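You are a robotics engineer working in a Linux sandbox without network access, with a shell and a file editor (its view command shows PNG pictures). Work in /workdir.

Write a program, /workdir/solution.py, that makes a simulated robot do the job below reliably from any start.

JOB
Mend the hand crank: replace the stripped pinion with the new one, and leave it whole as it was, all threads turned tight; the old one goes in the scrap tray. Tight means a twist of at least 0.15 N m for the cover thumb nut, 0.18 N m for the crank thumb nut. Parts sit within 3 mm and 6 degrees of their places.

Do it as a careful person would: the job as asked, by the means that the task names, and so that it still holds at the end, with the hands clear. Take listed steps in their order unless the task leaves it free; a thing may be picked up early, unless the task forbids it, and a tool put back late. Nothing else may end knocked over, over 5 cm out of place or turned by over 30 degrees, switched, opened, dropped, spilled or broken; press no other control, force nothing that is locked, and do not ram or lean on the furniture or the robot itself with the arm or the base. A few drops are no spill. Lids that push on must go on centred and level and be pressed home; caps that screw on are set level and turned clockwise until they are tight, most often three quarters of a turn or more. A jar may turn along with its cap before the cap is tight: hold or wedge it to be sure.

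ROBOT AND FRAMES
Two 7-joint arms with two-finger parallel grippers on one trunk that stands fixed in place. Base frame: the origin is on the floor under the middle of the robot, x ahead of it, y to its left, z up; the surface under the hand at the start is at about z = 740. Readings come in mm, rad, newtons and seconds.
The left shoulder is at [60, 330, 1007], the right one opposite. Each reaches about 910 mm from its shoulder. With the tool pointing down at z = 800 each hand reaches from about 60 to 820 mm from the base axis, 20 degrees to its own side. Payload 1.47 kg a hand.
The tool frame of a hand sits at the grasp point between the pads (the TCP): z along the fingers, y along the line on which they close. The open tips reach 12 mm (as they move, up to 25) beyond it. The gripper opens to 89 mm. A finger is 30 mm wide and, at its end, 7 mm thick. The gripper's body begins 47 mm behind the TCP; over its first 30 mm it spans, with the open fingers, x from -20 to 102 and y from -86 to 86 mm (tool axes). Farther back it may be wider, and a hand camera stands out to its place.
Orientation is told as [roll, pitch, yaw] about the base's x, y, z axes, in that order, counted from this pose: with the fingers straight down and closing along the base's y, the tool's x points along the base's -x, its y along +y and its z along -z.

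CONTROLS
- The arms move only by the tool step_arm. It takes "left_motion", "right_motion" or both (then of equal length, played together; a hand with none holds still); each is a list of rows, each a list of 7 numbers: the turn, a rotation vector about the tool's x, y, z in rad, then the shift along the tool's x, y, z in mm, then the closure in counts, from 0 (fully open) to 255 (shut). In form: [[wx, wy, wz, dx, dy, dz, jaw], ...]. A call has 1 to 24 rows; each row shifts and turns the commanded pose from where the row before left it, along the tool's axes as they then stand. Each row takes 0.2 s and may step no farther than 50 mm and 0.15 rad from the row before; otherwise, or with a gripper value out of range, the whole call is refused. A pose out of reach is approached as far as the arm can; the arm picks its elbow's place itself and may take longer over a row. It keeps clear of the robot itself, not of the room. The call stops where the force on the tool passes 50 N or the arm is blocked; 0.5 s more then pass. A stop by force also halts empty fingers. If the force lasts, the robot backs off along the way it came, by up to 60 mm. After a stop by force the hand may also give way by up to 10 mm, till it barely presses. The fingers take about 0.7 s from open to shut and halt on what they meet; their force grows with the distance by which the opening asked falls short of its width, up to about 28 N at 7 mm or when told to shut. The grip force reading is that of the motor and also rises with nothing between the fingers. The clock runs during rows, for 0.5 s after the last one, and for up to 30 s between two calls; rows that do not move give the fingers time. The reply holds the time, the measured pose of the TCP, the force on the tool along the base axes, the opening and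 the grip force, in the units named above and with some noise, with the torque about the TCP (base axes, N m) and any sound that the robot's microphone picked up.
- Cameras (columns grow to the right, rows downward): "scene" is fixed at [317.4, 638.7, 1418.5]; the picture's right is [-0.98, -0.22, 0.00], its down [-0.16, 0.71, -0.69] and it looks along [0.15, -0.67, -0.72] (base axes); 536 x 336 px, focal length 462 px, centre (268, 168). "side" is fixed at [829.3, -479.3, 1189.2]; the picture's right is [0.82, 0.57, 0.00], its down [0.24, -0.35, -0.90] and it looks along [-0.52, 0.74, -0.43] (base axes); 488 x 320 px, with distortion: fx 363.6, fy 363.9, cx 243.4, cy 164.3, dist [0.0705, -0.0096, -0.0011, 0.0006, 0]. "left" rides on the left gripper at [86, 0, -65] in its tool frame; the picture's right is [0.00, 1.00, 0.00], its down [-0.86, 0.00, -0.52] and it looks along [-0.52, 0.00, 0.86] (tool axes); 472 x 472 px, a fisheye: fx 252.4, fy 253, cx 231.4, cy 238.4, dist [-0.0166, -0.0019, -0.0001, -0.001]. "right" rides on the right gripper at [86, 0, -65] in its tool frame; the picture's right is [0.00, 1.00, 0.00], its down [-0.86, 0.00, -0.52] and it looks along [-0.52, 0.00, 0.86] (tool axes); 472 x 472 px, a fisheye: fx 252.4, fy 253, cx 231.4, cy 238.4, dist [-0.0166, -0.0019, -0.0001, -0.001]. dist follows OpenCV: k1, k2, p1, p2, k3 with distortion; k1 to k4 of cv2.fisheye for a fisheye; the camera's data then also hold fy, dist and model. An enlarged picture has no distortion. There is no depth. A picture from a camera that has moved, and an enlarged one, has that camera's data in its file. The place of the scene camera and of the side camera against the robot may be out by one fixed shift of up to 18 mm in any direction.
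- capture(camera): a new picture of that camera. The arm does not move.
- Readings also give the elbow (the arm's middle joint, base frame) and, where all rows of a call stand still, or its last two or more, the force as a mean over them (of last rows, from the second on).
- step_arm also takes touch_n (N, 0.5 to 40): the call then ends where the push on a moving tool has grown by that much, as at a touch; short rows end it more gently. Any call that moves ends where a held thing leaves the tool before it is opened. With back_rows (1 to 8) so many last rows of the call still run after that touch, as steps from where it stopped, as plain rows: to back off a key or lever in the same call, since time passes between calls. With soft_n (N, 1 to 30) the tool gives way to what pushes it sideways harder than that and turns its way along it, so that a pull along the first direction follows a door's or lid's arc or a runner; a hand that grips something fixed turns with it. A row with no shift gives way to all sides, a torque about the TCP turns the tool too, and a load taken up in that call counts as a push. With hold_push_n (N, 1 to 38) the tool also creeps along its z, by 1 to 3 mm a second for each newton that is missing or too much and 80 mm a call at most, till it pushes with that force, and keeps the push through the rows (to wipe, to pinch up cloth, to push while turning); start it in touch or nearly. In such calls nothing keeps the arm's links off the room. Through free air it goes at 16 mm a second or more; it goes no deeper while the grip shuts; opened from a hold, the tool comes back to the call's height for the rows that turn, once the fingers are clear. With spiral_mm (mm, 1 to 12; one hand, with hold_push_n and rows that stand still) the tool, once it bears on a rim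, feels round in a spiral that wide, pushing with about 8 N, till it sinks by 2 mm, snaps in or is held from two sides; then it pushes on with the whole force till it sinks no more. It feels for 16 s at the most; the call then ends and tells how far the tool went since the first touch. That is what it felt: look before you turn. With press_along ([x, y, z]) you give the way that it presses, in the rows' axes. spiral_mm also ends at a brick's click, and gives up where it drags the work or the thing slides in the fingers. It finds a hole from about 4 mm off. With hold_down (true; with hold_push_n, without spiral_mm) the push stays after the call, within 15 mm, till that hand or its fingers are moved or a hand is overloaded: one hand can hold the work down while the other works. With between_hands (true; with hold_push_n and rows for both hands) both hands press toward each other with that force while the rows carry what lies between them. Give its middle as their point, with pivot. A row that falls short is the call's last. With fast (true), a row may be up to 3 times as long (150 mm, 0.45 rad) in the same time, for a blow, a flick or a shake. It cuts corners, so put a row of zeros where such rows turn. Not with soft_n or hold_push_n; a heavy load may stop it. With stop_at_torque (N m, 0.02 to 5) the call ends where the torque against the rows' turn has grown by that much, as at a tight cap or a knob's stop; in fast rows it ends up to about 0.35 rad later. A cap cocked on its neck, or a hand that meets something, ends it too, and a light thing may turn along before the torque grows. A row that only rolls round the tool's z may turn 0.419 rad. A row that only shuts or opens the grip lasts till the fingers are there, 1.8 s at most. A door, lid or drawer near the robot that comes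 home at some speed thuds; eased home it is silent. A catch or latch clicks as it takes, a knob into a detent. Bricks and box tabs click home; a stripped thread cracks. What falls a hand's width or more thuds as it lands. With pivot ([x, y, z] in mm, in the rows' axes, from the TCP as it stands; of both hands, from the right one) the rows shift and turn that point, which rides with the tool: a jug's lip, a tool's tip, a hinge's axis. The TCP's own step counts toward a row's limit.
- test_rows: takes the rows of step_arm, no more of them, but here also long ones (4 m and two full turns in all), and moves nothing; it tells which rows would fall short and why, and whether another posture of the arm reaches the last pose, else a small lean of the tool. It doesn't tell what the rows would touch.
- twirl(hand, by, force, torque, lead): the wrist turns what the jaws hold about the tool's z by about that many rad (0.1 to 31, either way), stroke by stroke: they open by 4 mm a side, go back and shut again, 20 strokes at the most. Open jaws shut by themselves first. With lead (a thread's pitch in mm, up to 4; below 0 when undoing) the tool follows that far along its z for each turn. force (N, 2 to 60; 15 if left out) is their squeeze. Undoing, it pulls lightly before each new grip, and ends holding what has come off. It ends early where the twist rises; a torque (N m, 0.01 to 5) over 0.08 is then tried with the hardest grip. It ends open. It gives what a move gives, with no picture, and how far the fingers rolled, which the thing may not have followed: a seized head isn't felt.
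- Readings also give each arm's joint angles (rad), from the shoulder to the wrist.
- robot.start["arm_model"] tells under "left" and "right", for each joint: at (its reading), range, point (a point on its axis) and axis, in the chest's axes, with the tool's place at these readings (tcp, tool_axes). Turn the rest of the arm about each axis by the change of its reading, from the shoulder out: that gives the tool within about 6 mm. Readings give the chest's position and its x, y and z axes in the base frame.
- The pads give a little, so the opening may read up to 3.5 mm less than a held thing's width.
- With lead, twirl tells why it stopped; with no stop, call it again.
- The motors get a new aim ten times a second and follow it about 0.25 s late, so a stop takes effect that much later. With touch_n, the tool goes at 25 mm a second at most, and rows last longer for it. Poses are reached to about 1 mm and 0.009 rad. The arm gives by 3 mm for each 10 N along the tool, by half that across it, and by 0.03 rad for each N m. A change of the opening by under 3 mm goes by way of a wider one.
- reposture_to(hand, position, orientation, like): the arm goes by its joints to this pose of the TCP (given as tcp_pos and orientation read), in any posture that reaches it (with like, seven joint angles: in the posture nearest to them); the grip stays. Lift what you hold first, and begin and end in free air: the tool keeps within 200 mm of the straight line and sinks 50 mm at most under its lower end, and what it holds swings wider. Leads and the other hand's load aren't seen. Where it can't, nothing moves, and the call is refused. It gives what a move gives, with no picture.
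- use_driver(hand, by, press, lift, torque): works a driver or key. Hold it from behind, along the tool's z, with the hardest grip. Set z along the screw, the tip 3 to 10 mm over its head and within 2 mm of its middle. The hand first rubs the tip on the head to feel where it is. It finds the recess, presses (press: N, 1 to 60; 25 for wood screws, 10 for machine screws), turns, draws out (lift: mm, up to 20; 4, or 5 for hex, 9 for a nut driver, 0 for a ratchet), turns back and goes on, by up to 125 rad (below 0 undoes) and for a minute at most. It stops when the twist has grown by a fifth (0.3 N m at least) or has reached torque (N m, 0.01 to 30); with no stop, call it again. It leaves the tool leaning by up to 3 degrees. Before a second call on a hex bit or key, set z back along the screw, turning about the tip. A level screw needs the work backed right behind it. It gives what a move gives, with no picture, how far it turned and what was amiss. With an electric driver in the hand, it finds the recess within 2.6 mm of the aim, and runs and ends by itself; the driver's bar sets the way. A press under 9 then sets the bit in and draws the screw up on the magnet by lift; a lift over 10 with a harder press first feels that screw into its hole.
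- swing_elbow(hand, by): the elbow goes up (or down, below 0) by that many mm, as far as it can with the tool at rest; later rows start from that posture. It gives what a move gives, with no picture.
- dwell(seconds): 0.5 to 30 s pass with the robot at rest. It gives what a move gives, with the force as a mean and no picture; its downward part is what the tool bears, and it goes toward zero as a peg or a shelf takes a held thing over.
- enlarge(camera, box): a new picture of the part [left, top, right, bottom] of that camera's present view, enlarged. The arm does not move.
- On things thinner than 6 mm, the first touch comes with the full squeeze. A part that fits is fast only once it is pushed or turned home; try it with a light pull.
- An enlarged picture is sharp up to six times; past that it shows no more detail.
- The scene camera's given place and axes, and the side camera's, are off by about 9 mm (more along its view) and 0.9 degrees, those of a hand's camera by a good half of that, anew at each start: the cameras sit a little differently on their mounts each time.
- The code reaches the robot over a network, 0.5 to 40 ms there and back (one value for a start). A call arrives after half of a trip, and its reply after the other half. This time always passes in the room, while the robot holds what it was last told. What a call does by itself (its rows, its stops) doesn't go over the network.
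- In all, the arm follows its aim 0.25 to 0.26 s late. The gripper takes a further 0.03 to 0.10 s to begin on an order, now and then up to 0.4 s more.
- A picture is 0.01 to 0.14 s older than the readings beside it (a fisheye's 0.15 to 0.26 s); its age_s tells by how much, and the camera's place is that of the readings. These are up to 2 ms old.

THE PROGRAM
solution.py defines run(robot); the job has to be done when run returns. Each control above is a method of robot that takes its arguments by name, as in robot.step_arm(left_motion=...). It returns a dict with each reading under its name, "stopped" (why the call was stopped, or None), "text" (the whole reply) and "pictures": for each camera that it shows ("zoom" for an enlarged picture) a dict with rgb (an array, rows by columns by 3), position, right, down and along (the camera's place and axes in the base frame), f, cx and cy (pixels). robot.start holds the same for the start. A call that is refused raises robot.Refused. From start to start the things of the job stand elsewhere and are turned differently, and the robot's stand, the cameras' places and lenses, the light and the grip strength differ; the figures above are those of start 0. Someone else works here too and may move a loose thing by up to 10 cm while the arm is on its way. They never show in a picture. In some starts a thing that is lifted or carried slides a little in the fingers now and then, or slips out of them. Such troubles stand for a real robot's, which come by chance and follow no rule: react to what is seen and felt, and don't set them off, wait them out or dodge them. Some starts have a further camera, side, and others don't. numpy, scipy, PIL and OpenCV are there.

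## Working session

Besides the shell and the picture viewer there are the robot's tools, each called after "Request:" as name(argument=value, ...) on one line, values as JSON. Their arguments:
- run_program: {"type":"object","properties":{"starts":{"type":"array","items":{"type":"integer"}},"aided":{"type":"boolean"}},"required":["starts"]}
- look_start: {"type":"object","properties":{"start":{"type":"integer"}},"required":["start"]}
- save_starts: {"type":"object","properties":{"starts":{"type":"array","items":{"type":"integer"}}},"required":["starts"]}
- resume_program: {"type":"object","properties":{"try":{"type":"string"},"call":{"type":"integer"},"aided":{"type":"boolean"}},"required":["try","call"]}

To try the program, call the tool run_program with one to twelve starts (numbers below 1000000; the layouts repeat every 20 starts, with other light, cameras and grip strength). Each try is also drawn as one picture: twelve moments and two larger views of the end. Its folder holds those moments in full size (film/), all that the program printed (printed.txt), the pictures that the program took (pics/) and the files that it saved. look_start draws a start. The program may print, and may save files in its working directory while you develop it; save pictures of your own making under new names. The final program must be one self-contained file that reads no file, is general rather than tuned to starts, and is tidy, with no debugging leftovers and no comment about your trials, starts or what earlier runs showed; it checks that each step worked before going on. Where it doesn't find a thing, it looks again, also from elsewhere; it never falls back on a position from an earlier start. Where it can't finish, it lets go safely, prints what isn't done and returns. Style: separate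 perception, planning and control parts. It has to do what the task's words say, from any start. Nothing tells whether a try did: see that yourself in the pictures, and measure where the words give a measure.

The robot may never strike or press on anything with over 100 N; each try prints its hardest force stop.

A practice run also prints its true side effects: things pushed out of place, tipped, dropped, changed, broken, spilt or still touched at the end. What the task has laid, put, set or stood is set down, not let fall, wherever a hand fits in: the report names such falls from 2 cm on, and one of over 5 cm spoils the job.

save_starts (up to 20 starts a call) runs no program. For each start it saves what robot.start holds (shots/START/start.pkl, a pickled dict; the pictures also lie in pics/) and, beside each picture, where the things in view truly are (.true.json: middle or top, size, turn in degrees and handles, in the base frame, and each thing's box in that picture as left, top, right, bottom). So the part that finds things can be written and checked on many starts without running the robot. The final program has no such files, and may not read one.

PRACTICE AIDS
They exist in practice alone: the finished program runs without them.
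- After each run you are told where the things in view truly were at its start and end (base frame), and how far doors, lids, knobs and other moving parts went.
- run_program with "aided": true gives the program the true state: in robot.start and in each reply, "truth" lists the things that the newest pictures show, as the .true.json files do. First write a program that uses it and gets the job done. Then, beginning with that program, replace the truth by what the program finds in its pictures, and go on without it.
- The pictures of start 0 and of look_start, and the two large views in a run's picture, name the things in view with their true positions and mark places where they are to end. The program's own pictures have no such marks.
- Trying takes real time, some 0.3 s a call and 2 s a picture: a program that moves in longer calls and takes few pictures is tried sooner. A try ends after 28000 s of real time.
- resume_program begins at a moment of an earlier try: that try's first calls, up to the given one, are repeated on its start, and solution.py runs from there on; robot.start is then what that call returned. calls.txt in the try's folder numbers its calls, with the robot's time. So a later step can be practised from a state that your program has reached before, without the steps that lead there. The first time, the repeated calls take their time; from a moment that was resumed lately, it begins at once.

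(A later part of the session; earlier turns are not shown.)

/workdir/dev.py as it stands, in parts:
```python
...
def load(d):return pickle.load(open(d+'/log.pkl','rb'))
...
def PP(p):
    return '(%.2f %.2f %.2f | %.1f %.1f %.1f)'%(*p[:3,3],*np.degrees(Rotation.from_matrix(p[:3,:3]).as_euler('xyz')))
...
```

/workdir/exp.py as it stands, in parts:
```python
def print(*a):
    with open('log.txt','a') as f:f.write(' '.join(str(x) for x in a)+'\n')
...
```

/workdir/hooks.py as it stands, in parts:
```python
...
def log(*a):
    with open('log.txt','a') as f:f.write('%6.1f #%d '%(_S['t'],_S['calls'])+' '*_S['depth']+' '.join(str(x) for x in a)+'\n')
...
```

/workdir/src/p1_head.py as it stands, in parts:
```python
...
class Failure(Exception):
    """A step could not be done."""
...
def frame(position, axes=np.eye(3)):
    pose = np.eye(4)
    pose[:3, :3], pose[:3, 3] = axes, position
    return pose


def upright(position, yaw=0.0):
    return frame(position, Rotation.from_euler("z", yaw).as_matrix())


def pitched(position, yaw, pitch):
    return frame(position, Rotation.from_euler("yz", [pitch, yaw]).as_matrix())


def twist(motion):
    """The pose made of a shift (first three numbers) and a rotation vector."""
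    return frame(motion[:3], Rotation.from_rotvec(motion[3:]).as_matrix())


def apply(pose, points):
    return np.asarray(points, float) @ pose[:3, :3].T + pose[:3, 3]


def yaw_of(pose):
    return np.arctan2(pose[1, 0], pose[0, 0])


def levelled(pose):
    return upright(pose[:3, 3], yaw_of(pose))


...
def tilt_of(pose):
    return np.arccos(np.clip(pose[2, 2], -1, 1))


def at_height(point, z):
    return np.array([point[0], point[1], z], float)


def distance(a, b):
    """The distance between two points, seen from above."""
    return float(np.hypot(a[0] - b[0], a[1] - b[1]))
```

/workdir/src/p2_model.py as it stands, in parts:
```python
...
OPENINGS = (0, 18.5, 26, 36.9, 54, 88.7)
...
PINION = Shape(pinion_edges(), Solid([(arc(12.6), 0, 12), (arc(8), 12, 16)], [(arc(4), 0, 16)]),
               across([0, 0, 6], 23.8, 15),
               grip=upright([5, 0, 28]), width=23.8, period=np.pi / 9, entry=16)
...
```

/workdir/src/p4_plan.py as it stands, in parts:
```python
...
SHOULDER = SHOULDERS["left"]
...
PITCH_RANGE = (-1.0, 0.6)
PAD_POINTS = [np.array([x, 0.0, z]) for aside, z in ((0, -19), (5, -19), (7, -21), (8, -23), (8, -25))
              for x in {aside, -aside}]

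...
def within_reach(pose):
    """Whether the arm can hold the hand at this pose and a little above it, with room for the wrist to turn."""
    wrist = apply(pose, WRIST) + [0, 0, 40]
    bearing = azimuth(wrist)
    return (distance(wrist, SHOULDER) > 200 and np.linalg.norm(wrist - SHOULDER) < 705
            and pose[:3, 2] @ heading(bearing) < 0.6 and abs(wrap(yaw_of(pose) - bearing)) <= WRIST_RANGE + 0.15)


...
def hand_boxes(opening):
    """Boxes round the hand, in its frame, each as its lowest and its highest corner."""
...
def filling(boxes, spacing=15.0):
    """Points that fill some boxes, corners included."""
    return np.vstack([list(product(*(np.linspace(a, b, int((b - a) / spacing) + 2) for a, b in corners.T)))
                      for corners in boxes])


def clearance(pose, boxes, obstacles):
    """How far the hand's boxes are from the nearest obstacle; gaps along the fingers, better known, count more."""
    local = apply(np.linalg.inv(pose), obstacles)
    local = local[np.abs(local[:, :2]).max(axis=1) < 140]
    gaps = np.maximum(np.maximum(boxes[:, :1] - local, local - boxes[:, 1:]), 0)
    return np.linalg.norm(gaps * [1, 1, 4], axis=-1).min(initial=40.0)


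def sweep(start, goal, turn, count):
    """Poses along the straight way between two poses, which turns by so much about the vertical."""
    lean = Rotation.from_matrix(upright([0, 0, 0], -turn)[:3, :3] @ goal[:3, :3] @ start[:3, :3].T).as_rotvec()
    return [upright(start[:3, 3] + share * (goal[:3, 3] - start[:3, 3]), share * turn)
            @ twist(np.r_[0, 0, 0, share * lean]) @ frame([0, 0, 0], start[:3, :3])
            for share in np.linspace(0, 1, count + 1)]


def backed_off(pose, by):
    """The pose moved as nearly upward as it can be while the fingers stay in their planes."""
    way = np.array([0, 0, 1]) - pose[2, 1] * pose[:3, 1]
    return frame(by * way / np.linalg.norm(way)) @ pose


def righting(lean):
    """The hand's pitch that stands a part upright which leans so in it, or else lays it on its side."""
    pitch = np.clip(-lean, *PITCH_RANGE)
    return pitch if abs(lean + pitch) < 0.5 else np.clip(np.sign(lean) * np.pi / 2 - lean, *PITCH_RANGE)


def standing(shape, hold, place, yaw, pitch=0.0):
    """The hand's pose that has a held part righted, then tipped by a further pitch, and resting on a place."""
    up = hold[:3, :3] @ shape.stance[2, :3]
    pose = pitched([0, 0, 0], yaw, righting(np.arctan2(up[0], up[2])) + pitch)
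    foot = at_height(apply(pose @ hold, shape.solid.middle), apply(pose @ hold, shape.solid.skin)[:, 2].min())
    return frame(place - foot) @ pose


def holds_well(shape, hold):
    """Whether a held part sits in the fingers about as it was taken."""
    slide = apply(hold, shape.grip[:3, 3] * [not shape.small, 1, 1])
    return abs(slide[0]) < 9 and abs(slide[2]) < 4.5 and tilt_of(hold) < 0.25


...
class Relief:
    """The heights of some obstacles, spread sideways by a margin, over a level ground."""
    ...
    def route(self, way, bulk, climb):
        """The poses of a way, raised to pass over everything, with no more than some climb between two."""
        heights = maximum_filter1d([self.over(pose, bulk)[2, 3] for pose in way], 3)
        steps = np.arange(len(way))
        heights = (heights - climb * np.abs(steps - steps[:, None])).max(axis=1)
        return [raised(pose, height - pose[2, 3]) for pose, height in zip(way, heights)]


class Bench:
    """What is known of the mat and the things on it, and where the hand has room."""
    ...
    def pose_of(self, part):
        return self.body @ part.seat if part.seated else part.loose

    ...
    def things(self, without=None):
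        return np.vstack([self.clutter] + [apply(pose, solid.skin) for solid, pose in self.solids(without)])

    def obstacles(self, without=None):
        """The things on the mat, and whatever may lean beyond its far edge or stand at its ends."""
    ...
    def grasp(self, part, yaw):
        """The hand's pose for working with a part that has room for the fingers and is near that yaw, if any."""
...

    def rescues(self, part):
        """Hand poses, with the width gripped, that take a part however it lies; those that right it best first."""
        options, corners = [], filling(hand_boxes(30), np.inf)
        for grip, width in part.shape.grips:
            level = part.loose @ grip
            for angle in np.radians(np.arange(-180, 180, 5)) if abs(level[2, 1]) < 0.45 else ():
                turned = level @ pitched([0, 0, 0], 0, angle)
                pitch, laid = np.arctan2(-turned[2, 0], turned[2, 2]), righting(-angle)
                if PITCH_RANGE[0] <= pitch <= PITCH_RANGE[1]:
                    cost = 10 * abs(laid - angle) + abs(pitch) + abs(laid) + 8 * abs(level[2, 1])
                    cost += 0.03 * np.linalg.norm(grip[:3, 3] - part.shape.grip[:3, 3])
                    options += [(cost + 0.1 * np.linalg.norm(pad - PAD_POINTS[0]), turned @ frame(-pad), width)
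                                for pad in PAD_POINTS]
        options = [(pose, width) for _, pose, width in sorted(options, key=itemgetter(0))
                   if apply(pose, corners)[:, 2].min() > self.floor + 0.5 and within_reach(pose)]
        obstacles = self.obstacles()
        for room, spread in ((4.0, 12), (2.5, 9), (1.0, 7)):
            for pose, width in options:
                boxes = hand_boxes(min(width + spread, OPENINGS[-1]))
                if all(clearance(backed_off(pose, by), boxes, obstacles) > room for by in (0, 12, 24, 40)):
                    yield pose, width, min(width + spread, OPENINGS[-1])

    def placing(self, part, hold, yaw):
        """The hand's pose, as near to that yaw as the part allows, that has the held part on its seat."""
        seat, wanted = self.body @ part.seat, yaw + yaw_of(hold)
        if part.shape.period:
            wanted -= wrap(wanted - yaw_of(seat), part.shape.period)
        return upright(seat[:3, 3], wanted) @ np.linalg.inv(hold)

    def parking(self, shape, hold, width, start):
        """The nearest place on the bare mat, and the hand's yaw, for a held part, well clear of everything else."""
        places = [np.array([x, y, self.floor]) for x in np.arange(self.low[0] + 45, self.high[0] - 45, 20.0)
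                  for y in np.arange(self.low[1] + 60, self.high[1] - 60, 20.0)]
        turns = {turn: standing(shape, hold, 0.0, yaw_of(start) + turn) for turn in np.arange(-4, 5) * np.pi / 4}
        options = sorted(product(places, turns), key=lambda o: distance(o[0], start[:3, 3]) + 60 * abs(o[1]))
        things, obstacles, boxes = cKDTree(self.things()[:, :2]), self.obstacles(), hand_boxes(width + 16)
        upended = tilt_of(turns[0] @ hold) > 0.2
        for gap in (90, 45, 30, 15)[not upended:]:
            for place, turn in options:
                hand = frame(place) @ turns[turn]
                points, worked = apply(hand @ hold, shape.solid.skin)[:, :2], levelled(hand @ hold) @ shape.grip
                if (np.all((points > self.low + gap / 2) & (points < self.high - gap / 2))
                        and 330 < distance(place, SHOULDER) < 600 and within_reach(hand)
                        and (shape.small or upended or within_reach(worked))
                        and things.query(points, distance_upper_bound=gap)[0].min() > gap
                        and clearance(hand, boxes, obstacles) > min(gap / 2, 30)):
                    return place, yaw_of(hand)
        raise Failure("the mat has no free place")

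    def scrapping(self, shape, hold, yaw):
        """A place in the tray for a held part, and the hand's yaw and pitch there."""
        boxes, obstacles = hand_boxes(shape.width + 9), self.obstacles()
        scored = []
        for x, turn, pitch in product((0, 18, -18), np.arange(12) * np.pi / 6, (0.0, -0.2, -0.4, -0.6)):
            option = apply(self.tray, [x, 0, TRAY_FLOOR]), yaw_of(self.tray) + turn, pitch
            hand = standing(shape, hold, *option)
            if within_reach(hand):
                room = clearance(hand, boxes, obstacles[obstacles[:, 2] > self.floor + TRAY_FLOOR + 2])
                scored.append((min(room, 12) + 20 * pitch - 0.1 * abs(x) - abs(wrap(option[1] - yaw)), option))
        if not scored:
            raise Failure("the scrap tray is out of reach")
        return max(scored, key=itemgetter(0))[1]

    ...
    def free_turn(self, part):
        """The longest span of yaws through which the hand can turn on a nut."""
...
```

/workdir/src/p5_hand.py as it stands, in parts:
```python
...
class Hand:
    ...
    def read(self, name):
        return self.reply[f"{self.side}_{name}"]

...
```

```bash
import pickle as _pk, time as _tm, os as _os, json as _js, traceback as _tb, sys as _sys
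CFG=_js.load(open('/workdir/cfg.json'))
np.set_printoptions(precision=2,suppress=True,linewidth=200)
_S=dict(calls=0,t=0,depth=0,views=0,truth={},stack=[])
def log(*a):
    with open('log.txt','a') as f:f.write('%6.1f #%d '%(_S['t'],_S['calls'])+' '*_S['depth']+' '.join(str(x) for x in a)+'\n')
def P(p):
    if p is None:return 'None'
    e=np.degrees(Rotation.from_matrix(p[:3,:3]).as_euler('xyz'))
    return '(%.1f %.1f %.1f | %.1f %.1f %.1f)'%(*p[:3,3],*e)
def _fmt(x):
    if isinstance(x,np.ndarray) and x.shape==(4,4):return P(x)
    if isinstance(x,Part):return x.name
    if isinstance(x,Shape):return [k for k,v in globals().items() if v is x][0]
    if isinstance(x,(float,np.floating)):return '%.2f'%x
    if isinstance(x,(tuple,list)):return '['+' '.join(_fmt(y) for y in x[:5])+']'
    if isinstance(x,View):return 'v%d'%x.id
    if isinstance(x,(Edges,Mover,Job,Hand,Bench,Chart,Solid)) or callable(x):return ''
    if isinstance(x,np.ndarray) and x.size>6:return ''
    return str(x)[:100]
class _Proxy:
    def __init__(s,r):s._r=r;s.start=r.start;s.Refused=r.Refused
    def __getattr__(s,name):
        f=getattr(s._r,name)
        def g(**k):
            _S['calls']+=1
            try:r=f(**k)
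            except s.Refused as e:log('REFUSED',name,str(e)[:300]);raise
            _S['t']=r.get('time_s',_S['t'])
            for t in r.get('truth') or []:_S['truth'][t['name']]=t
            _S['last_truth']=r.get('truth') or _S.get('last_truth')
            if name not in('capture','enlarge','dwell','test_rows'):
                h=k.get('hand') or ('left' if 'left_motion' in k else 'right');m=k.get(h+'_motion')
                o=' '.join('%s=%s'%(a[:5],b) for a,b in k.items() if 'motion' not in a and a not in('hand','like','position','orientation') and b)
                snd=[l for l in r['text'].split('\n') if (':' not in l[:24] or l.startswith(('sound','heard','micro'))) and 'joints allow' not in l and 'stopped' not in l]
                log('.',name if not m else 'r%d'%len(m),o,r[h+'_tcp_pos'],np.round(r[h+'_orientation'],2),'F',r[h+'_ft_force'],'T',r[h+'_wrist_torque'][2],'w',r[h+'_grip_width'],'j',np.round(np.array(r[h+'_joint angles'])[[0,1,2,6]],1),('STOP '+r['stopped']) if r['stopped'] else '',' '.join(snd)[:300])
            return r
        return g
def _trace(owner,name,before=True):
    f=owner[name] if isinstance(owner,dict) else getattr(owner,name)
    def g(*a,**k):
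        args=' '.join(x for x in map(_fmt,a) if x)
        if before:log('>',name,args)
        _S['depth']+=1;_S['stack'].append(name+(':'+a[1].name if len(a)>1 and isinstance(a[1],Part) else ''))
        try:r=f(*a,**k)
        except Failure as e:
            if not hasattr(e,'told'):log('!!',name,type(e).__name__,e,'in','/'.join(x.split(':')[0] for x in _S['stack']));e.told=1
            raise
        finally:_S['depth']-=1;_S['stack'].pop()
        if r is not None and not(name=='refine' and _S['stack'] and _S['stack'][-1].startswith('fit_')):log('<',name,'' if before else args[:70],'=',_fmt(r))
        return r
    if isinstance(owner,dict):owner[name]=g
    else:setattr(owner,name,g)
for _c in(Mover,Scout,Fitter):
  for _n,_f in list(vars(_c).items()):
    if callable(_f) and not _n.startswith('_') and _n not in('see','chart','retreat','travel','pass_over','rise','keep_posture','hideouts','sight'):_trace(_c,_n,_n not in('check_hold','grip_nut','turn_back','let_go','measure_seat'))
_ft0=find_tumbled
def find_tumbled(views,shape,place,reach,rise,others,*more):
    with open('tumbled.pkl','ab') as f:_pk.dump(dict(ids=[v.id for v in views],part=_S['stack'][-2].split(':')[1],place=place,reach=reach,rise=rise,others=[([k for k,v in globals().items() if v is s or getattr(v,'solid',0) is s and isinstance(v,Shape)][0],p) for s,p in others],truth=dict(_S['truth']),last=_S['last_truth']),f)
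    return _ft0(views,shape,place,reach,rise,others,*more)
for _n in('refine','fit_gripped','fit_lying','calibrate','find_tumbled'):_trace(globals(),_n,False)
for _n in('parking','free_turn','scrapping'):_trace(Bench,_n,False)
_view0=Eye._view
def _view(s,pic):
    v=_view0(s,pic);_S['views']+=1;v.id=_S['views'];w=_S['job'].fitter;b=w.bench
    d=dict(pic);d['rgb']=cv2.imencode('.jpg',np.asarray(pic['rgb']),[1,97,cv2.IMWRITE_JPEG_SAMPLING_FACTOR,cv2.IMWRITE_JPEG_SAMPLING_FACTOR_444])[1]
    with open('views.pkl','ab') as f:_pk.dump(dict(id=v.id,picture=d,mount=s.mount,hand=v.hand,opening=v.opening,stack=list(_S['stack']),step=_S.get('step'),body=b.body,tray=b.tray,floor=b.floor,hold=w.hold,part=w.part and w.part.name,loose=[p.loose for p in b.parts],held=[p.held for p in b.parts],truth=_S.get('last_truth'),colour=b.colour,low=b.low,high=b.high),f)
    return v
Eye._view=_view
def _state(job):
    b=job.bench;w=job.fitter
    return dict(bench={k:v for k,v in vars(b).items() if not isinstance(v,(Part,list))},parts=[{k:v for k,v in vars(p).items() if k!='shape'} for p in b.parts],
        hand={k:v for k,v in vars(w.hand).items() if k not in('robot','reply')},reply={k:v for k,v in w.hand.reply.items() if k!='pictures'},eye={k:v for k,v in vars(w.eye).items() if k not in('robot','hand')},calls=_S['calls'],views=_S['views'])
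_steps0=Job.steps
def _steps(job):
    _S['job']=job;out=[]
    for i,(n,f) in enumerate(_steps0(job)):
        def g(i=i,n=n,f=f):
            _S['step']=i;log('=====',i,n,'cpu %.0f'%_tm.process_time());_pk.dump(_state(job),open('ck%d.pkl'%i,'wb'));f()
        out.append((n,g))
    if CFG.get('exp'):
        def e():
            _S['step']=99;exec(open('/workdir/'+CFG['exp']).read(),dict(globals(),job=job))
        return out[_S.get('first',0):CFG.get('last',0)]+[('exp',e)]
    return out[_S.get('first',0):CFG.get('last',99)]
Job.steps=_steps
_init0=Job.__init__
def _init(job,robot):
    ck=None
    if 'left' not in robot.start.get('pictures',{}) or robot.start.get('time_s',1)>0:
        for d,i in CFG.get('resume',[]):
            c=_pk.load(open('/workdir/runs/%s/ck%d.pkl'%(d,i),'rb'))
            if _os.getcwd().endswith('_'+d.split('_')[1]):ck=c;_S['first']=i
        robot.start=dict(ck['reply'],pictures={'left':ck['eye']['lens']})
    _init0(job,robot)
    if ck:
        w=job.fitter;vars(job.bench).update(ck['bench']);_S['calls']=ck['calls'];_S['views']=ck['views']
        for p,d in zip(job.bench.parts,ck['parts']):vars(p).update(d)
        vars(w.hand).update(ck['hand']);vars(w.eye).update(ck['eye'])
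Job.__init__=_init
if CFG.get('chaos'):
    _rng=np.random.default_rng(int(_os.getcwd().split('start')[-1])+CFG.get('seed',0)) if 'start' in _os.getcwd() else None
    _play0=Hand.play;_done=set()
    def _play(h,poses,**o):
        w=_S['job'].fitter if 'job' in _S else None
        key=w and w.part and (_S['step'])
        if key and h.load_width and key not in _done and not o.get('stop_at_torque') and len(poses)>2 and _rng.random()<CFG['chaos']*min(len(poses),10)/10:
            _done.add(key);k=_rng.integers(1,len(poses));_play0(h,poses[:k+1],**o)
            log('CHAOS drop',w.part.name,P(h.pose@w.hold));h.set_opening(h.opening+14);h.sync()
            raise Lost('chaos')
        return _play0(h,poses,**o)
    Hand.play=_play
_run0=run
def run(robot):
    try:_run0(_Proxy(robot))
    except Exception:log('CRASH',_tb.format_exc());print(_tb.format_exc()[-600:])
    log('END cpu %.0f'%_tm.process_time())
EOF
sed -i "s#p\[1-4\]_\*#p[1-4]*#" dev.py; ls src; echo '{}' > cfg.json; cat > build.sh <<'EOF'
#!/bin/bash
cd /workdir; cat $(LC_ALL=C ls src/p*.py) > solution.py; [ "$1" = final ] || cat hooks.py >> solution.py; python3 -c "import solution" && wc -l solution.py
EOF
./build.sh; LC_ALL=C ls src; python3 -m pyflakes solution.py 2>&1 | head
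```

```text
p1_head.py
p2_model.py
p3_vision.py
p3b_tumbled.py
p4_plan.py
p5_hand.py
p6_work.py
1888 solution.py
p1_head.py
p2_model.py
p3_vision.py
p3b_tumbled.py
p4_plan.py
p5_hand.py
p6_work.py
python3.13: No module named pyflakes
```

```bash
cd /workdir; cat > t9.py <<'EOF'
import time
exec(open('/workdir/dev.py').read())
def bench(run,k):
    c=pickle.load(open('runs/%s/ck%d.pkl'%(run,k),'rb'));b=Bench();vars(b).update(c['bench'])
    for p,d in zip(b.parts,c['parts']):vars(p).update(d)
    return b
def tm(name,f):
    t=time.time();r=f();print('%s %.2fs'%(name,time.time()-t),end=' ');return r
for run in('019_start21','019_start26'):
    b=bench(run,1);print(tm('ft',lambda:np.round(b.free_turn(b.crank_nut),2)),len(b.obstacles()))
    for k,part in((2,1),(3,2),(5,4),(6,5)):
        b=bench(run,k);p=b.parts[part];g=tm('grasp',lambda:b.grasp(p,0.));print(PP(g),'clr %.1f'%clearance(g,hand_boxes(p.shape.width+11),b.obstacles(p)),end=' ')
        if p.shape.lead:print(np.round(b.free_turn(p),2),end=' ')
        hold=np.linalg.inv(g)@b.pose_of(p);p.held=True;print(holds_well(p.shape,hold),tm('park',lambda:b.parking(p.shape,hold,p.shape.width,g)))
    print(tm('scrap',lambda:b.scrapping(p.shape,hold,0.)),PP(b.tray))
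    b=bench(run,7);pl=b.parking(PINION,hold,24,g)[0]
    for part,rot in((0,[0,np.pi,0]),(0,[np.pi/2,0,0]),(6,[0,np.pi/2,0]),(1,[np.pi/2,0,0]),(4,[np.pi,0,0]),(2,[.3,.2,0])):
        p=b.parts[part];keep=p.loose;T_=twist([0,0,0,*rot]);sk=apply(T_,p.shape.solid.skin);p.loose=frame(pl-at_height(apply(T_,p.shape.solid.middle),sk[:,2].min()))@T_
        r=tm('resc',lambda:next(b.rescues(p),None))
        if r:
            hold2=np.linalg.inv(r[0])@p.loose;p.held=True;pk=tm('park',lambda:b.parking(p.shape,hold2,r[1],r[0]));p.held=False;s=standing(p.shape,hold2,*pk)
            print(p.name,PP(r[0]),r[1:],'->',PP(s),'tilt %.0f'%np.degrees(tilt_of(s@hold2)),'tips %.1f'%(apply(s,filling(hand_boxes(r[1])))[:,2].min()-b.floor))
        else:print(p.name,None)
        p.loose=keep
    R=tm('relief',lambda:Relief(b.obstacles(),b.floor+12));bulk=tm('fill',lambda:filling(hand_boxes(40)));w=tm('route',lambda:R.route(sweep(g,upright(pl+[0,0,28]),1.,12),bulk,25));print([round(x[2,3]) for x in w])
EOF
python3 t9.py
```

```text
ft 0.11s [-3.27  1.93] 8041
grasp 0.00s (347.53 90.84 840.10 | 0.0 0.0 -74.0) clr 14.0 park 0.52s True (array([424. , 281. , 752.1]), np.float64(-1.292379329924361))
grasp 0.23s (396.96 69.67 827.10 | 0.0 0.0 0.9) clr 13.7 [-3.26  1.94] park 0.03s True (array([464. ,  81. , 752.1]), np.float64(0.015981907458204367))
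grasp 0.00s (344.97 102.83 825.60 | 0.0 0.0 -74.0) clr 13.0 park 3.06s True (array([504. , 401. , 752.1]), np.float64(-2.076466834611532))
grasp 0.01s (359.75 51.14 806.10 | 0.0 0.0 -73.9) clr 4.1 park 0.37s True (array([504. , 221. , 752.1]), np.float64(-1.290396097650071))
scrap 0.28s (array([ 372.27, -104.17,  756.1 ]), np.float64(6.345604118946592), 0.0) (372.27 -104.17 752.10 | 0.0 0.0 93.6)
resc 0.33s Traceback (most recent call last):
  File "/workdir/t9.py", line 21, in <module>
    hold2=np.linalg.inv(r[0])@p.loose;p.held=True;pk=tm('park',lambda:b.parking(p.shape,hold2,r[1],r[0]));p.held=False;s=standing(p.shape,hold2,*pk)
                                                     ~~^^^^^^^^^^^^^^^^^^^^^^^^^^^^^^^^^^^^^^^^^^^^^^^^^^
  File "/workdir/t9.py", line 8, in tm
    t=time.time();r=f();print('%s %.2fs'%(name,time.time()-t),end=' ');return r
                    ~^^
  File "/workdir/t9.py", line 21, in <lambda>
    hold2=np.linalg.inv(r[0])@p.loose;p.held=True;pk=tm('park',lambda:b.parking(p.shape,hold2,r[1],r[0]));p.held=False;s=standing(p.shape,hold2,*pk)
                                                                      ~~~~~~~~~^^^^^^^^^^^^^^^^^^^^^^^^^
  File "/workdir/src/p4_plan.py", line 251, in parking
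    raise Failure("the mat has no free place")
Failure: the mat has no free place
```

```bash
cd /workdir; python3 - <<'EOF'
p='/workdir/src/p4_plan.py';s=open(p).read()
a=s.index("    def parking(");b=s.index("    def scrapping(")
s=s[:a]+'''    def parking(self, shape, hold, width, start):
        """The nearest place on the bare mat, and the hand's yaw, for a held part, well clear of everything else."""
        cell, obstacles, boxes = 4.0, self.obstacles(), hand_boxes(width + 16)
        free = np.ones(((self.high - self.low) / cell).astype(int) + 1, np.uint8)

        def cells(points):
            return tuple(np.clip((points[..., :2] - self.low) / cell, 0, np.array(free.shape) - 1).astype(int).T)

        free[cells(self.things())] = 0
        border = np.pad(np.ones(np.array(free.shape) - 2, np.uint8), 1)
        room = cell * np.minimum(cv2.distanceTransform(free, cv2.DIST_L2, 5), 2 * cv2.distanceTransform(border, 1, 3))
        places = np.array(list(product(*map(np.arange, self.low, self.high, (16.0, 16.0)), [self.floor])))
        places = np.array([place for place in places if 300 < distance(place, SHOULDER) < 600])
        options = []
        for turn in np.arange(-4, 5) * np.pi / 4:
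            hand = standing(shape, hold, 0.0, yaw_of(start) + turn)
            gaps = room[cells(places[:, None] + apply(hand @ hold, shape.solid.rims.points[::4]))].min(axis=0)
            wanted = 40 if tilt_of(hand @ hold) < 0.2 else 80
            costs = np.hypot(*(places - start[:3, 3])[:, :2].T) + 60 * abs(turn) + 12 * np.maximum(wanted - gaps, 0)
            options += [(cost, place, frame(place) @ hand) for cost, place in zip(costs[gaps > 14], places[gaps > 14])]
        for _, place, hand in sorted(options, key=itemgetter(0)):
            worked = hand if shape.small else levelled(hand @ hold) @ shape.grip
            if within_reach(hand) and within_reach(worked) and clearance(hand, boxes, obstacles) > 18:
                return place, yaw_of(hand)
        raise Failure("the mat has no free place")

'''+s[b:]
open(p,'w').write(s)
EOF
sed -i 's/hold2=np.linalg.inv(r\[0\])@p.loose;/hold2=np.linalg.inv(r[0])@p.loose;print(PP(r[0]),end=" ");/; s/print(p.name,PP(r\[0\]),/print(p.name,/' t9.py; python3 t9.py 2>&1 | cut -c1-220
```

```text
ft 0.15s [-3.27  1.93] 8041
grasp 0.01s (347.53 90.84 840.10 | 0.0 0.0 -74.0) clr 14.0 park 0.08s True (array([407. , 261. , 752.1]), np.float64(-1.292379329924361))
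grasp 0.29s (396.96 69.67 827.10 | 0.0 0.0 0.9) clr 13.7 [-3.26  1.94] park 0.07s True (array([471. ,  69. , 752.1]), np.float64(0.015981907458204367))
grasp 0.00s (344.97 102.83 825.60 | 0.0 0.0 -74.0) clr 13.0 park 0.17s True (array([487. , 405. , 752.1]), np.float64(-1.2910686712140835))
grasp 0.01s (359.75 51.14 806.10 | 0.0 0.0 -73.9) clr 4.1 park 0.06s True (array([455. ,   5. , 752.1]), np.float64(-1.290396097650071))
scrap 0.27s (array([ 372.27, -104.17,  756.1 ]), np.float64(6.345604118946592), 0.0) (372.27 -104.17 752.10 | 0.0 0.0 93.6)
resc 0.39s (460.40 5.00 782.75 | 0.0 30.0 0.0) park 1.64s crank thumb nut (26.7, 38.7) -> (287.63 -203.00 771.95 | 0.0 -57.3 0.0) tilt 93 tips -6.3
resc 0.10s (455.17 -6.50 782.05 | 0.0 30.0 -90.0) park 1.75s crank thumb nut (26.7, 38.7) -> (539.88 144.36 771.71 | 0.0 -57.3 -45.0) tilt 3 tips -6.6
resc 0.12s (458.17 5.00 783.61 | 0.0 30.0 0.0) park 1.14s new pinion (23.8, 35.8) -> (292.22 -203.00 764.74 | 0.0 -57.3 0.0) tilt 3 tips -13.6
resc 0.12s (407.50 -12.44 786.77 | 0.0 30.0 -90.0) park 0.07s crank arm (20.0, 32.0) -> (375.50 249.58 802.12 | 0.0 -57.3 -90.0) tilt 3 tips 23.7
resc 6.90s (436.93 4.99 799.75 | 0.0 30.0 180.0) park 0.19s gear cover (83.8, 88.7) -> (486.99 391.24 826.18 | 0.0 -57.3 90.0) tilt 93 tips 54.0
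resc 0.40s (456.04 4.46 781.85 | -1.3 0.6 -59.8) park 0.06s cover thumb nut (24.7, 36.7) -> (435.90 -5.38 778.95 | 0.0 -20.0 -59.8) tilt 0 tips -1.9
relief 0.01s fill 0.00s route 0.01s [848, 848, 848, 848, 848, 848, 848, 848, 823, 806, 806, 806, 802]
ft 0.14s [-2.88  2.32] 8045
grasp 0.01s (524.92 183.21 840.00 | 0.0 0.0 -122.1) clr 14.0 park 0.09s True (array([568.,  56., 752.]), np.float64(-2.1307899572593074))
grasp 0.30s (541.76 133.00 827.00 | 0.0 0.0 -2.1) clr 13.7 [-2.99  2.21] park 0.09s True (array([536.,  40., 752.]), np.float64(-0.03585325002608243))
grasp 0.01s (531.36 194.05 825.50 | 0.0 0.0 -122.0) clr 13.0 park 0.17s True (array([424.,  56., 752.]), np.float64(-2.128592460745268))
grasp 0.01s (502.95 149.91 806.00 | 0.0 0.0 -122.3) clr 4.1 park 0.09s True (array([376., 296., 752.]), np.float64(-2.1344461451110064))
scrap 0.31s (array([497.29, -79.93, 756.  ]), np.float64(7.114006812182617), 0.0) (497.29 -79.93 752.00 | 0.0 0.0 137.6)
resc 0.34s (381.40 296.00 782.65 | 0.0 30.0 0.0) park 0.10s crank thumb nut (26.7, 38.7) -> (359.48 295.48 771.85 | -0.0 -57.3 45.0) tilt 93 tips -6.3
resc 0.11s (376.17 284.50 781.95 | 0.0 30.0 -90.0) park 0.27s crank thumb nut (26.7, 38.7) -> (364.64 300.88 771.61 | -0.0 -57.3 45.0) tilt 3 tips -6.6
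resc 0.10s (379.17 296.00 783.51 | 0.0 30.0 0.0) park 0.06s new pinion (23.8, 35.8) -> (362.72 298.72 764.64 | -0.0 -57.3 45.0) tilt 3 tips -13.6
resc 0.08s (328.50 270.30 779.98 | 0.0 -55.0 90.0) park 0.06s crank arm (20.0, 32.0) -> (360.50 342.46 809.00 | -0.0 34.4 90.0) tilt 1 tips 27.6
resc 0.78s (414.11 355.86 782.65 | -0.0 30.0 76.3) park 0.16s gear cover (17.0, 29.0) -> (555.72 456.42 865.15 | 0.0 -57.3 76.3) tilt 93 tips 86.9
resc 0.34s (377.04 295.46 781.75 | -1.3 0.6 -59.8) park 0.05s cover thumb nut (24.7, 36.7) -> (372.90 301.62 778.85 | 0.0 -20.0 -59.8) tilt 0 tips -1.9
relief 0.00s fill 0.00s route 0.00s [853, 878, 878, 878, 853, 848, 826, 807, 807, 807, 804, 804, 802]
```

```bash
cd /workdir; python3 - <<'EOF'
p='/workdir/src/p4_plan.py';s=open(p).read()
a=s.index("    def rescues(");b=s.index("    def placing(")
s=s[:a]+'''    def rescues(self, part):
        """Hand poses, with the width and the opening, that take a part however it lies; those that right it first."""
        shape, corners, options = part.shape, filling(hand_boxes(30), np.inf), []
        for (grip, width), angle in product(shape.grips, np.radians(np.arange(-180, 180, 5))):
            turned = part.loose @ grip @ pitched([0, 0, 0], 0, angle)
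            pitch, laid = np.arctan2(-turned[2, 0], turned[2, 2]), righting(-angle)
            if abs(turned[2, 1]) > 0.45 or not PITCH_RANGE[0] <= pitch <= PITCH_RANGE[1]:
                continue
            cost = (10 * abs(laid - angle) + abs(pitch) + abs(laid) + 8 * abs(turned[2, 1])
                    + 0.03 * np.linalg.norm(grip[:3, 3] - shape.grip[:3, 3]))
            for pad in PAD_POINTS:
                pose = turned @ frame(-pad)
                if apply(pose, corners)[:, 2].min() > self.floor + 0.5 and within_reach(pose):
                    fall = -apply(standing(shape, np.linalg.inv(pose) @ part.loose, 0.0, 0.0), corners)[:, 2].min()
                    options.append((cost + 0.1 * np.linalg.norm(pad - PAD_POINTS[0]) + 0.2 * max(fall, 0), pose, width))
        obstacles = self.obstacles()
        for room, spread in ((4.0, 12), (2.5, 9), (1.0, 7)):
            for _, pose, width in sorted(options, key=itemgetter(0)):
                opening = min(width + spread, OPENINGS[-1])
                if all(clearance(backed_off(pose, by), hand_boxes(opening), obstacles) > room for by in (0, 14, 30)):
                    yield pose, width, opening

'''+s[b:]
s=s.replace('''PAD_POINTS = [np.array([x, 0.0, z]) for aside, z in ((0, -19), (5, -19), (7, -21), (8, -23), (8, -25))
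              for x in {aside, -aside}]''','''PAD_POINTS = [np.array([x, 0.0, z]) for z in (-19, -22, -25) for x in (0, 4, -4, 8, -8)]''')
open(p,'w').write(s)
EOF
python3 t9.py 2>&1 | grep resc | cut -c1-220; ./build.sh
```

```text
resc 0.86s (457.61 9.83 782.75 | -0.0 30.0 60.0) park 3.27s crank thumb nut (26.7, 38.7) -> (288.39 -192.90 772.51 | 0.0 -57.3 15.0) tilt 93 tips -5.8
resc 0.51s (455.17 -12.96 785.25 | 0.0 30.0 -90.0) park 2.07s crank thumb nut (26.7, 38.7) -> (537.84 146.40 778.32 | 0.0 -57.3 -45.0) tilt 3 tips 0.1
resc 0.44s (472.43 5.00 782.31 | 0.0 30.0 0.0) park 1.21s new pinion (23.8, 35.8) -> (294.19 -203.00 778.93 | 0.0 -57.3 0.0) tilt 3 tips 0.6
resc 0.56s (407.50 -20.50 786.74 | 0.0 30.0 -90.0) park 0.09s crank arm (20.0, 32.0) -> (375.50 249.17 810.17 | 0.0 -57.3 -90.0) tilt 3 tips 31.8
resc 12.08s (455.01 4.99 795.75 | -0.0 30.0 0.0) park 0.25s gear cover (83.8, 88.7) -> (508.38 212.99 807.94 | 0.0 -57.3 0.0) tilt 93 tips 35.7
resc 0.76s (457.69 1.61 781.52 | -1.3 10.6 -60.0) park 0.05s cover thumb nut (24.7, 36.7) -> (469.52 55.86 779.81 | 0.0 -10.0 -60.0) tilt 0 tips 0.3
resc 0.50s (378.61 300.83 782.65 | -0.0 30.0 60.0) park 0.45s crank thumb nut (26.7, 38.7) -> (371.84 -156.19 772.41 | -0.0 -57.3 -30.0) tilt 93 tips -5.8
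resc 0.56s (376.17 275.82 783.12 | 0.0 -55.0 90.0) park 0.10s crank thumb nut (26.7, 38.7) -> (363.82 292.42 779.46 | 0.0 34.4 135.0) tilt 1 tips -1.7
resc 0.37s (393.43 296.00 782.21 | 0.0 30.0 0.0) park 0.07s new pinion (23.8, 35.8) -> (380.11 300.11 778.83 | -0.0 -57.3 45.0) tilt 3 tips 0.6
resc 0.51s (328.50 269.73 779.16 | 0.0 -55.0 90.0) park 0.07s crank arm (20.0, 32.0) -> (360.50 341.63 809.56 | -0.0 34.4 90.0) tilt 1 tips 28.2
resc 1.37s (414.11 355.86 782.65 | -0.0 30.0 76.3) park 0.18s gear cover (17.0, 29.0) -> (555.72 456.42 865.15 | 0.0 -57.3 76.3) tilt 93 tips 86.9
resc 0.73s (378.69 292.61 781.42 | -1.3 10.6 -60.0) park 0.05s cover thumb nut (24.7, 36.7) -> (374.52 298.86 779.71 | 0.0 -10.0 -60.0) tilt 0 tips 0.3
1893 solution.py
```

Request:
run_program(starts=[29,30,31,32], aided=true)

```text
start 29: the program ran to its end; ended at 1067 s after 792 calls; force stops 0; side effects: none; picture: runs/025_start29/film.png
truly, at the start (base frame, mm): hand crank body middle [490.0, 313.0, 796.0], turned -121.0 degrees; new pinion middle [622.0, 276.0, 760.0], turned 21.0 degrees; gear cover middle [484.0, 303.0, 793.0], turned -121.0 degrees; crank arm middle [504.0, 335.0, 843.0], turned -121.0 degrees; cover thumb nut middle [432.0, 295.0, 806.0], turned -121.0 degrees; cover thumb nut middle [502.0, 253.0, 806.0], turned -121.0 degrees; crank thumb nut middle [491.0, 314.0, 835.0], turned -121.0 degrees; scrap top [608.0, 28.0, 756.0], turned 113.0 degrees; scrap tray middle [608.0, 28.0, 763.0], turned 113.0 degrees; hand crank board middle [525.0, 190.0, 755.0], turned -90.0 degrees; hand crank leaflet middle [810.0, 201.0, 873.0], turned -91.0 degrees
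truly, at the end (base frame, mm): hand crank body middle [489.0, 311.0, 796.0], turned -122.0 degrees; large gear middle [490.0, 312.0, 795.0], turned -122.0 degrees; new pinion middle [464.0, 270.0, 786.0], turned 38.0 degrees; gear cover middle [484.0, 301.0, 793.0], turned -122.0 degrees; crank arm middle [503.0, 332.0, 843.0], turned -123.0 degrees; cover thumb nut middle [431.0, 294.0, 806.0], turned 147.0 degrees; cover thumb nut middle [501.0, 251.0, 806.0], turned 82.0 degrees; crank thumb nut middle [490.0, 312.0, 835.0], turned 89.0 degrees; stripped pinion middle [608.0, 28.0, 764.0], turned -157.0 degrees; scrap top [608.0, 27.0, 756.0], turned 113.0 degrees; hand crank board middle [525.0, 189.0, 755.0], turned -90.0 degrees; folded blue shorts middle [470.0, -522.0, 763.0], turned -90.0 degrees; folded blue shorts middle [456.0, -531.0, 747.0], turned -91.0 degrees; hand crank leaflet middle [810.0, 201.0, 873.0], turned -91.0 degrees; scrap tray middle [608.0, 27.0, 763.0], turned 113.0 degrees

start 30: the program ran to its end; ended at 972 s after 744 calls; force stops 0; side effects: none; picture: runs/025_start30/film.png
truly, at the start (base frame, mm): hand crank body middle [382.0, 90.0, 796.0], turned -53.0 degrees; new pinion middle [321.0, -44.0, 760.0], turned 45.0 degrees; gear cover middle [389.0, 81.0, 793.0], turned -53.0 degrees; crank arm middle [366.0, 111.0, 843.0], turned -53.0 degrees; cover thumb nut middle [376.0, 30.0, 806.0], turned -53.0 degrees; cover thumb nut middle [442.0, 79.0, 806.0], turned -53.0 degrees; crank thumb nut middle [381.0, 91.0, 835.0], turned -53.0 degrees; scrap top [499.0, -95.0, 756.0], turned 58.0 degrees; hand crank board middle [425.0, 90.0, 755.0], turned -90.0 degrees; scrap tray middle [499.0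, -95.0, 763.0], turned 58.0 degrees; hand crank leaflet middle [749.0, 79.0, 873.0], turned -89.0 degrees
truly, at the end (base frame, mm): hand crank body middle [380.0, 89.0, 796.0], turned -53.0 degrees; large gear middle [380.0, 90.0, 795.0], turned -53.0 degrees; new pinion middle [409.0, 52.0, 786.0], turned 47.0 degrees; gear cover middle [387.0, 81.0, 793.0], turned -53.0 degrees; crank arm middle [365.0, 110.0, 843.0], turned -54.0 degrees; cover thumb nut middle [375.0, 29.0, 806.0], turned 145.0 degrees; cover thumb nut middle [440.0, 78.0, 806.0], turned 145.0 degrees; crank thumb nut middle [380.0, 90.0, 835.0], turned 150.0 degrees; stripped pinion middle [499.0, -95.0, 764.0], turned -33.0 degrees; scrap top [498.0, -95.0, 756.0], turned 58.0 degrees; hand crank board middle [424.0, 90.0, 755.0], turned -90.0 degrees; folded blue shorts middle [370.0, -622.0, 763.0], turned -90.0 degrees; scrap tray middle [498.0, -95.0, 763.0], turned 58.0 degrees; folded blue shorts middle [356.0, -631.0, 747.0], turned -91.0 degrees; hand crank leaflet middle [749.0, 79.0, 873.0], turned -89.0 degrees; blue shorts middle [596.0, -445.0, 771.0]

start 31: the program ran to its end; ended at 1359 s after 960 calls; force stops 0; side effects: none; picture: runs/025_start31/film.png
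truly, at the start (base frame, mm): hand crank body middle [624.0, 321.0, 796.0], turned -115.0 degrees; new pinion middle [688.0, 164.0, 760.0], turned 25.0 degrees; gear cover middle [619.0, 311.0, 793.0], turned -115.0 degrees; crank arm middle [635.0, 345.0, 843.0], turned -115.0 degrees; cover thumb nut middle [567.0, 298.0, 806.0], turned -115.0 degrees; cover thumb nut middle [642.0, 263.0, 806.0], turned -115.0 degrees; crank thumb nut middle [624.0, 322.0, 835.0], turned -115.0 degrees; scrap top [505.0, -100.0, 756.0], turned -90.0 degrees; scrap tray middle [505.0, -100.0, 763.0], turned -90.0 degrees
truly, at the end (base frame, mm): hand crank body middle [623.0, 319.0, 796.0], turned -116.0 degrees; large gear middle [623.0, 320.0, 795.0], turned -116.0 degrees; new pinion middle [603.0, 277.0, 786.0], turned 65.0 degrees; gear cover middle [618.0, 308.0, 793.0], turned -116.0 degrees; crank arm middle [634.0, 342.0, 843.0], turned -117.0 degrees; cover thumb nut middle [566.0, 296.0, 806.0], turned 84.0 degrees; cover thumb nut middle [640.0, 261.0, 806.0], turned 77.0 degrees; crank thumb nut middle [623.0, 320.0, 835.0], turned 86.0 degrees; stripped pinion middle [505.0, -101.0, 764.0], turned 180.0 degrees; scrap top [505.0, -101.0, 756.0], turned -90.0 degrees; hand crank board middle [575.0, 189.0, 755.0], turned -90.0 degrees; hand crank leaflet middle [876.0, 213.0, 873.0], turned -90.0 degrees; folded blue shorts middle [520.0, -522.0, 763.0], turned -90.0 degrees; folded blue shorts middle [506.0, -531.0, 747.0], turned -91.0 degrees; red t-shirt middle [765.0, 725.0, 776.0]; cream mending basket middle [760.0, 724.0, 770.0], turned -90.0 degrees

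start 32: the program ran to its end; ended at 1103 s after 832 calls; force stops 0; side effects: none; picture: runs/025_start32/film.png
truly, at the start (base frame, mm): hand crank body middle [625.0, 102.0, 796.0], turned -103.0 degrees; new pinion middle [604.0, 263.0, 760.0], turned -168.0 degrees; gear cover middle [623.0, 90.0, 793.0], turned -103.0 degrees; crank arm middle [631.0, 127.0, 843.0], turned -103.0 degrees; cover thumb nut middle [575.0, 67.0, 806.0], turned -103.0 degrees; cover thumb nut middle [655.0, 48.0, 806.0], turned -103.0 degrees; crank thumb nut middle [625.0, 103.0, 835.0], turned -103.0 degrees; scrap top [468.0, -89.0, 756.0], turned -104.0 degrees; scrap tray middle [468.0, -89.0, 763.0], turned -104.0 degrees; hand crank board middle [575.0, 140.0, 755.0], turned -90.0 degrees
truly, at the end (base frame, mm): hand crank body middle [627.0, 103.0, 796.0], turned -103.0 degrees; new pinion middle [616.0, 57.0, 786.0], turned 156.0 degrees; gear cover middle [625.0, 92.0, 793.0], turned -103.0 degrees; crank arm middle [633.0, 128.0, 843.0], turned -105.0 degrees; cover thumb nut middle [576.0, 69.0, 806.0], turned 98.0 degrees; cover thumb nut middle [656.0, 50.0, 806.0], turned 92.0 degrees; crank thumb nut middle [627.0, 104.0, 835.0], turned -41.0 degrees; stripped pinion middle [469.0, -89.0, 764.0], turned -14.0 degrees; scrap top [469.0, -89.0, 756.0], turned -104.0 degrees; hand crank board middle [575.0, 140.0, 755.0], turned -90.0 degrees; hand crank leaflet middle [842.0, 215.0, 873.0], turned -90.0 degrees; scrap tray middle [469.0, -89.0, 763.0], turned -104.0 degrees; folded blue shorts middle [520.0, -572.0, 763.0], turned -90.0 degrees; folded blue shorts middle [506.0, -581.0, 747.0], turned -91.0 degrees
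```

```bash
cd /workdir; cat > ev.sh <<'EOF'
#!/bin/bash
# events of a run
for d in runs/$1*; do echo "== $d $(tail -1 $d/log.txt | cut -c1-40) $(head -c 150 $d/printed.txt)"; grep -h '!!\|CHAOS\|REFUSED\|CRASH\|find_tumbled\|> rescue\|= False\|> straighten' $d/log.txt | grep -v "< lift" | sed 's/  */ /g' | cut -c1-${2:-150}; done
EOF
chmod +x ev.sh; ./ev.sh 025
```

```text
== runs/025_start29 1067.5 #792 END cpu 44 
 428.6 #319 > straighten 
 599.3 #458 !! find Lost the cover thumb nut is not where it was in screw_on/bring/take/reach_for/find
 629.9 #481 < find_tumbled [v79 v80 v81 v82] COVER_NUT [568.36 390.51 751.9 ] 18.26 3.00 [[ (490. = [(568.8 387.0 751.3 | 3.1 1.8 63.4) 0.91]
== runs/025_start30  971.7 #744 END cpu 37 
== runs/025_start31 1359.4 #960 END cpu 130 
 308.6 #226 !! set_down Lost a part slipped out of the fingers in take_off/park/set_down
 339.9 #250 < find_tumbled [v39 v40 v41 v42] COVER_NUT [623.98 320.57 751.9 ] 116.21 88.00 [[ (62 = [(516.3 359.4 752.7 | 0.9 21.6 1.0) 0.35]
 363.2 #265 < find_tumbled [v43 v44 v45 v46] COVER_NUT [688. 164.05 751.9 ] 24.94 16.00 [[ (624 = [(686.8 163.6 752.0 | -1.8 0.2 -45.2) -0.04]
 384.1 #277 < find_tumbled [v47 v48 v49 v50] COVER_NUT [521.78 359.66 751.9 ] 25.03 14.00 [[ (624 = [(520.7 360.7 751.9 | -0.6 4.4 -53.1) 0.29]
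 404.7 #290 < find_tumbled [v51 v52 v53 v54] COVER_NUT [585.48 471.19 751.9 ] 74.18 62.00 [[ (624 = [(606.0 521.5 785.3 | 0.5 21.3 -76.8) -0.53]
 437.1 #310 < find_tumbled [v57 v58 v59 v60] COVER_NUT [584.91 216.51 751.9 ] 18.26 3.00 [[ (624. = [(581.7 208.6 764.5 | 68.3 53.7 140.7) 0.52]
 458.6 #323 < find_tumbled [v61 v62 v63 v64] COVER_NUT [623.98 320.57 751.9 ] 116.21 88.00 [[ (62 = [(517.5 358.3 752.4 | 12.2 12.0 59.2) 0.36]
 483.7 #338 < find_tumbled [v65 v66 v67 v68] COVER_NUT [688. 164.05 751.9 ] 24.94 16.00 [[ (624 = [(686.6 163.5 766.8 | -176.0 12.7 160.6) 0.01]
 503.9 #350 < find_tumbled [v69 v70 v71 v72] COVER_NUT [521.78 359.66 751.9 ] 25.03 14.00 [[ (624 = [(520.3 360.1 751.9 | -3.2 3.4 -52.4) 0.27]
 524.8 #363 < find_tumbled [v73 v74 v75 v76] COVER_NUT [585.48 471.19 751.9 ] 74.18 62.00 [[ (624 = [(613.3 515.0 790.7 | 6.6 33.3 -171.4) -0.33]
 524.8 #363 > rescue cover thumb nut []
 551.4 #373 !! set_down Lost a part slipped out of the fingers in recover/rescue/park/set_down
 583.1 #397 < find_tumbled [v79 v80 v81 v82] COVER_NUT [558.03 163.1 751.9 ] 18.26 3.00 [[ (624. = [(559.3 163.2 765.2 | -178.1 3.3 44.9) 0.78]
 583.1 #397 > rescue cover thumb nut [(589.8 225.7 786.0 | -4.7 -27.2 -108.4)]
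 606.4 #408 < check_hold = False
 612.0 #413 > straighten 
 853.6 #594 !! find Lost the gear cover is not where it was in fit/bring/take/reach_for/find
 881.6 #616 < find_tumbled [v116 v117 v118 v119] COVER [566.22 143.74 751.9 ] 32.51 3.00 [[ (623. = [(572.5 157.4 751.6 | 0.1 -0.1 -111.8) 0.68]
== runs/025_start32 1103.5 #832 END cpu 46 
 60.2 #41 > straighten 
 733.2 #559 < press_on = False
 743.7 #571 < press_on = False
 905.5 #689 !! slide_on Lost a part slipped out of the fingers in screw_on/bring/slide_on
 934.1 #712 < find_tumbled [v112 v113 v114 v115] CRANK_NUT [572.5 205.01 752.1 ] 18.53 3.00 [[ ( = [(572.7 206.0 765.3 | -177.0 0.7 114.2) 0.74]
 934.1 #712 > rescue crank thumb nut []
 958.6 #723 < check_hold = False
```

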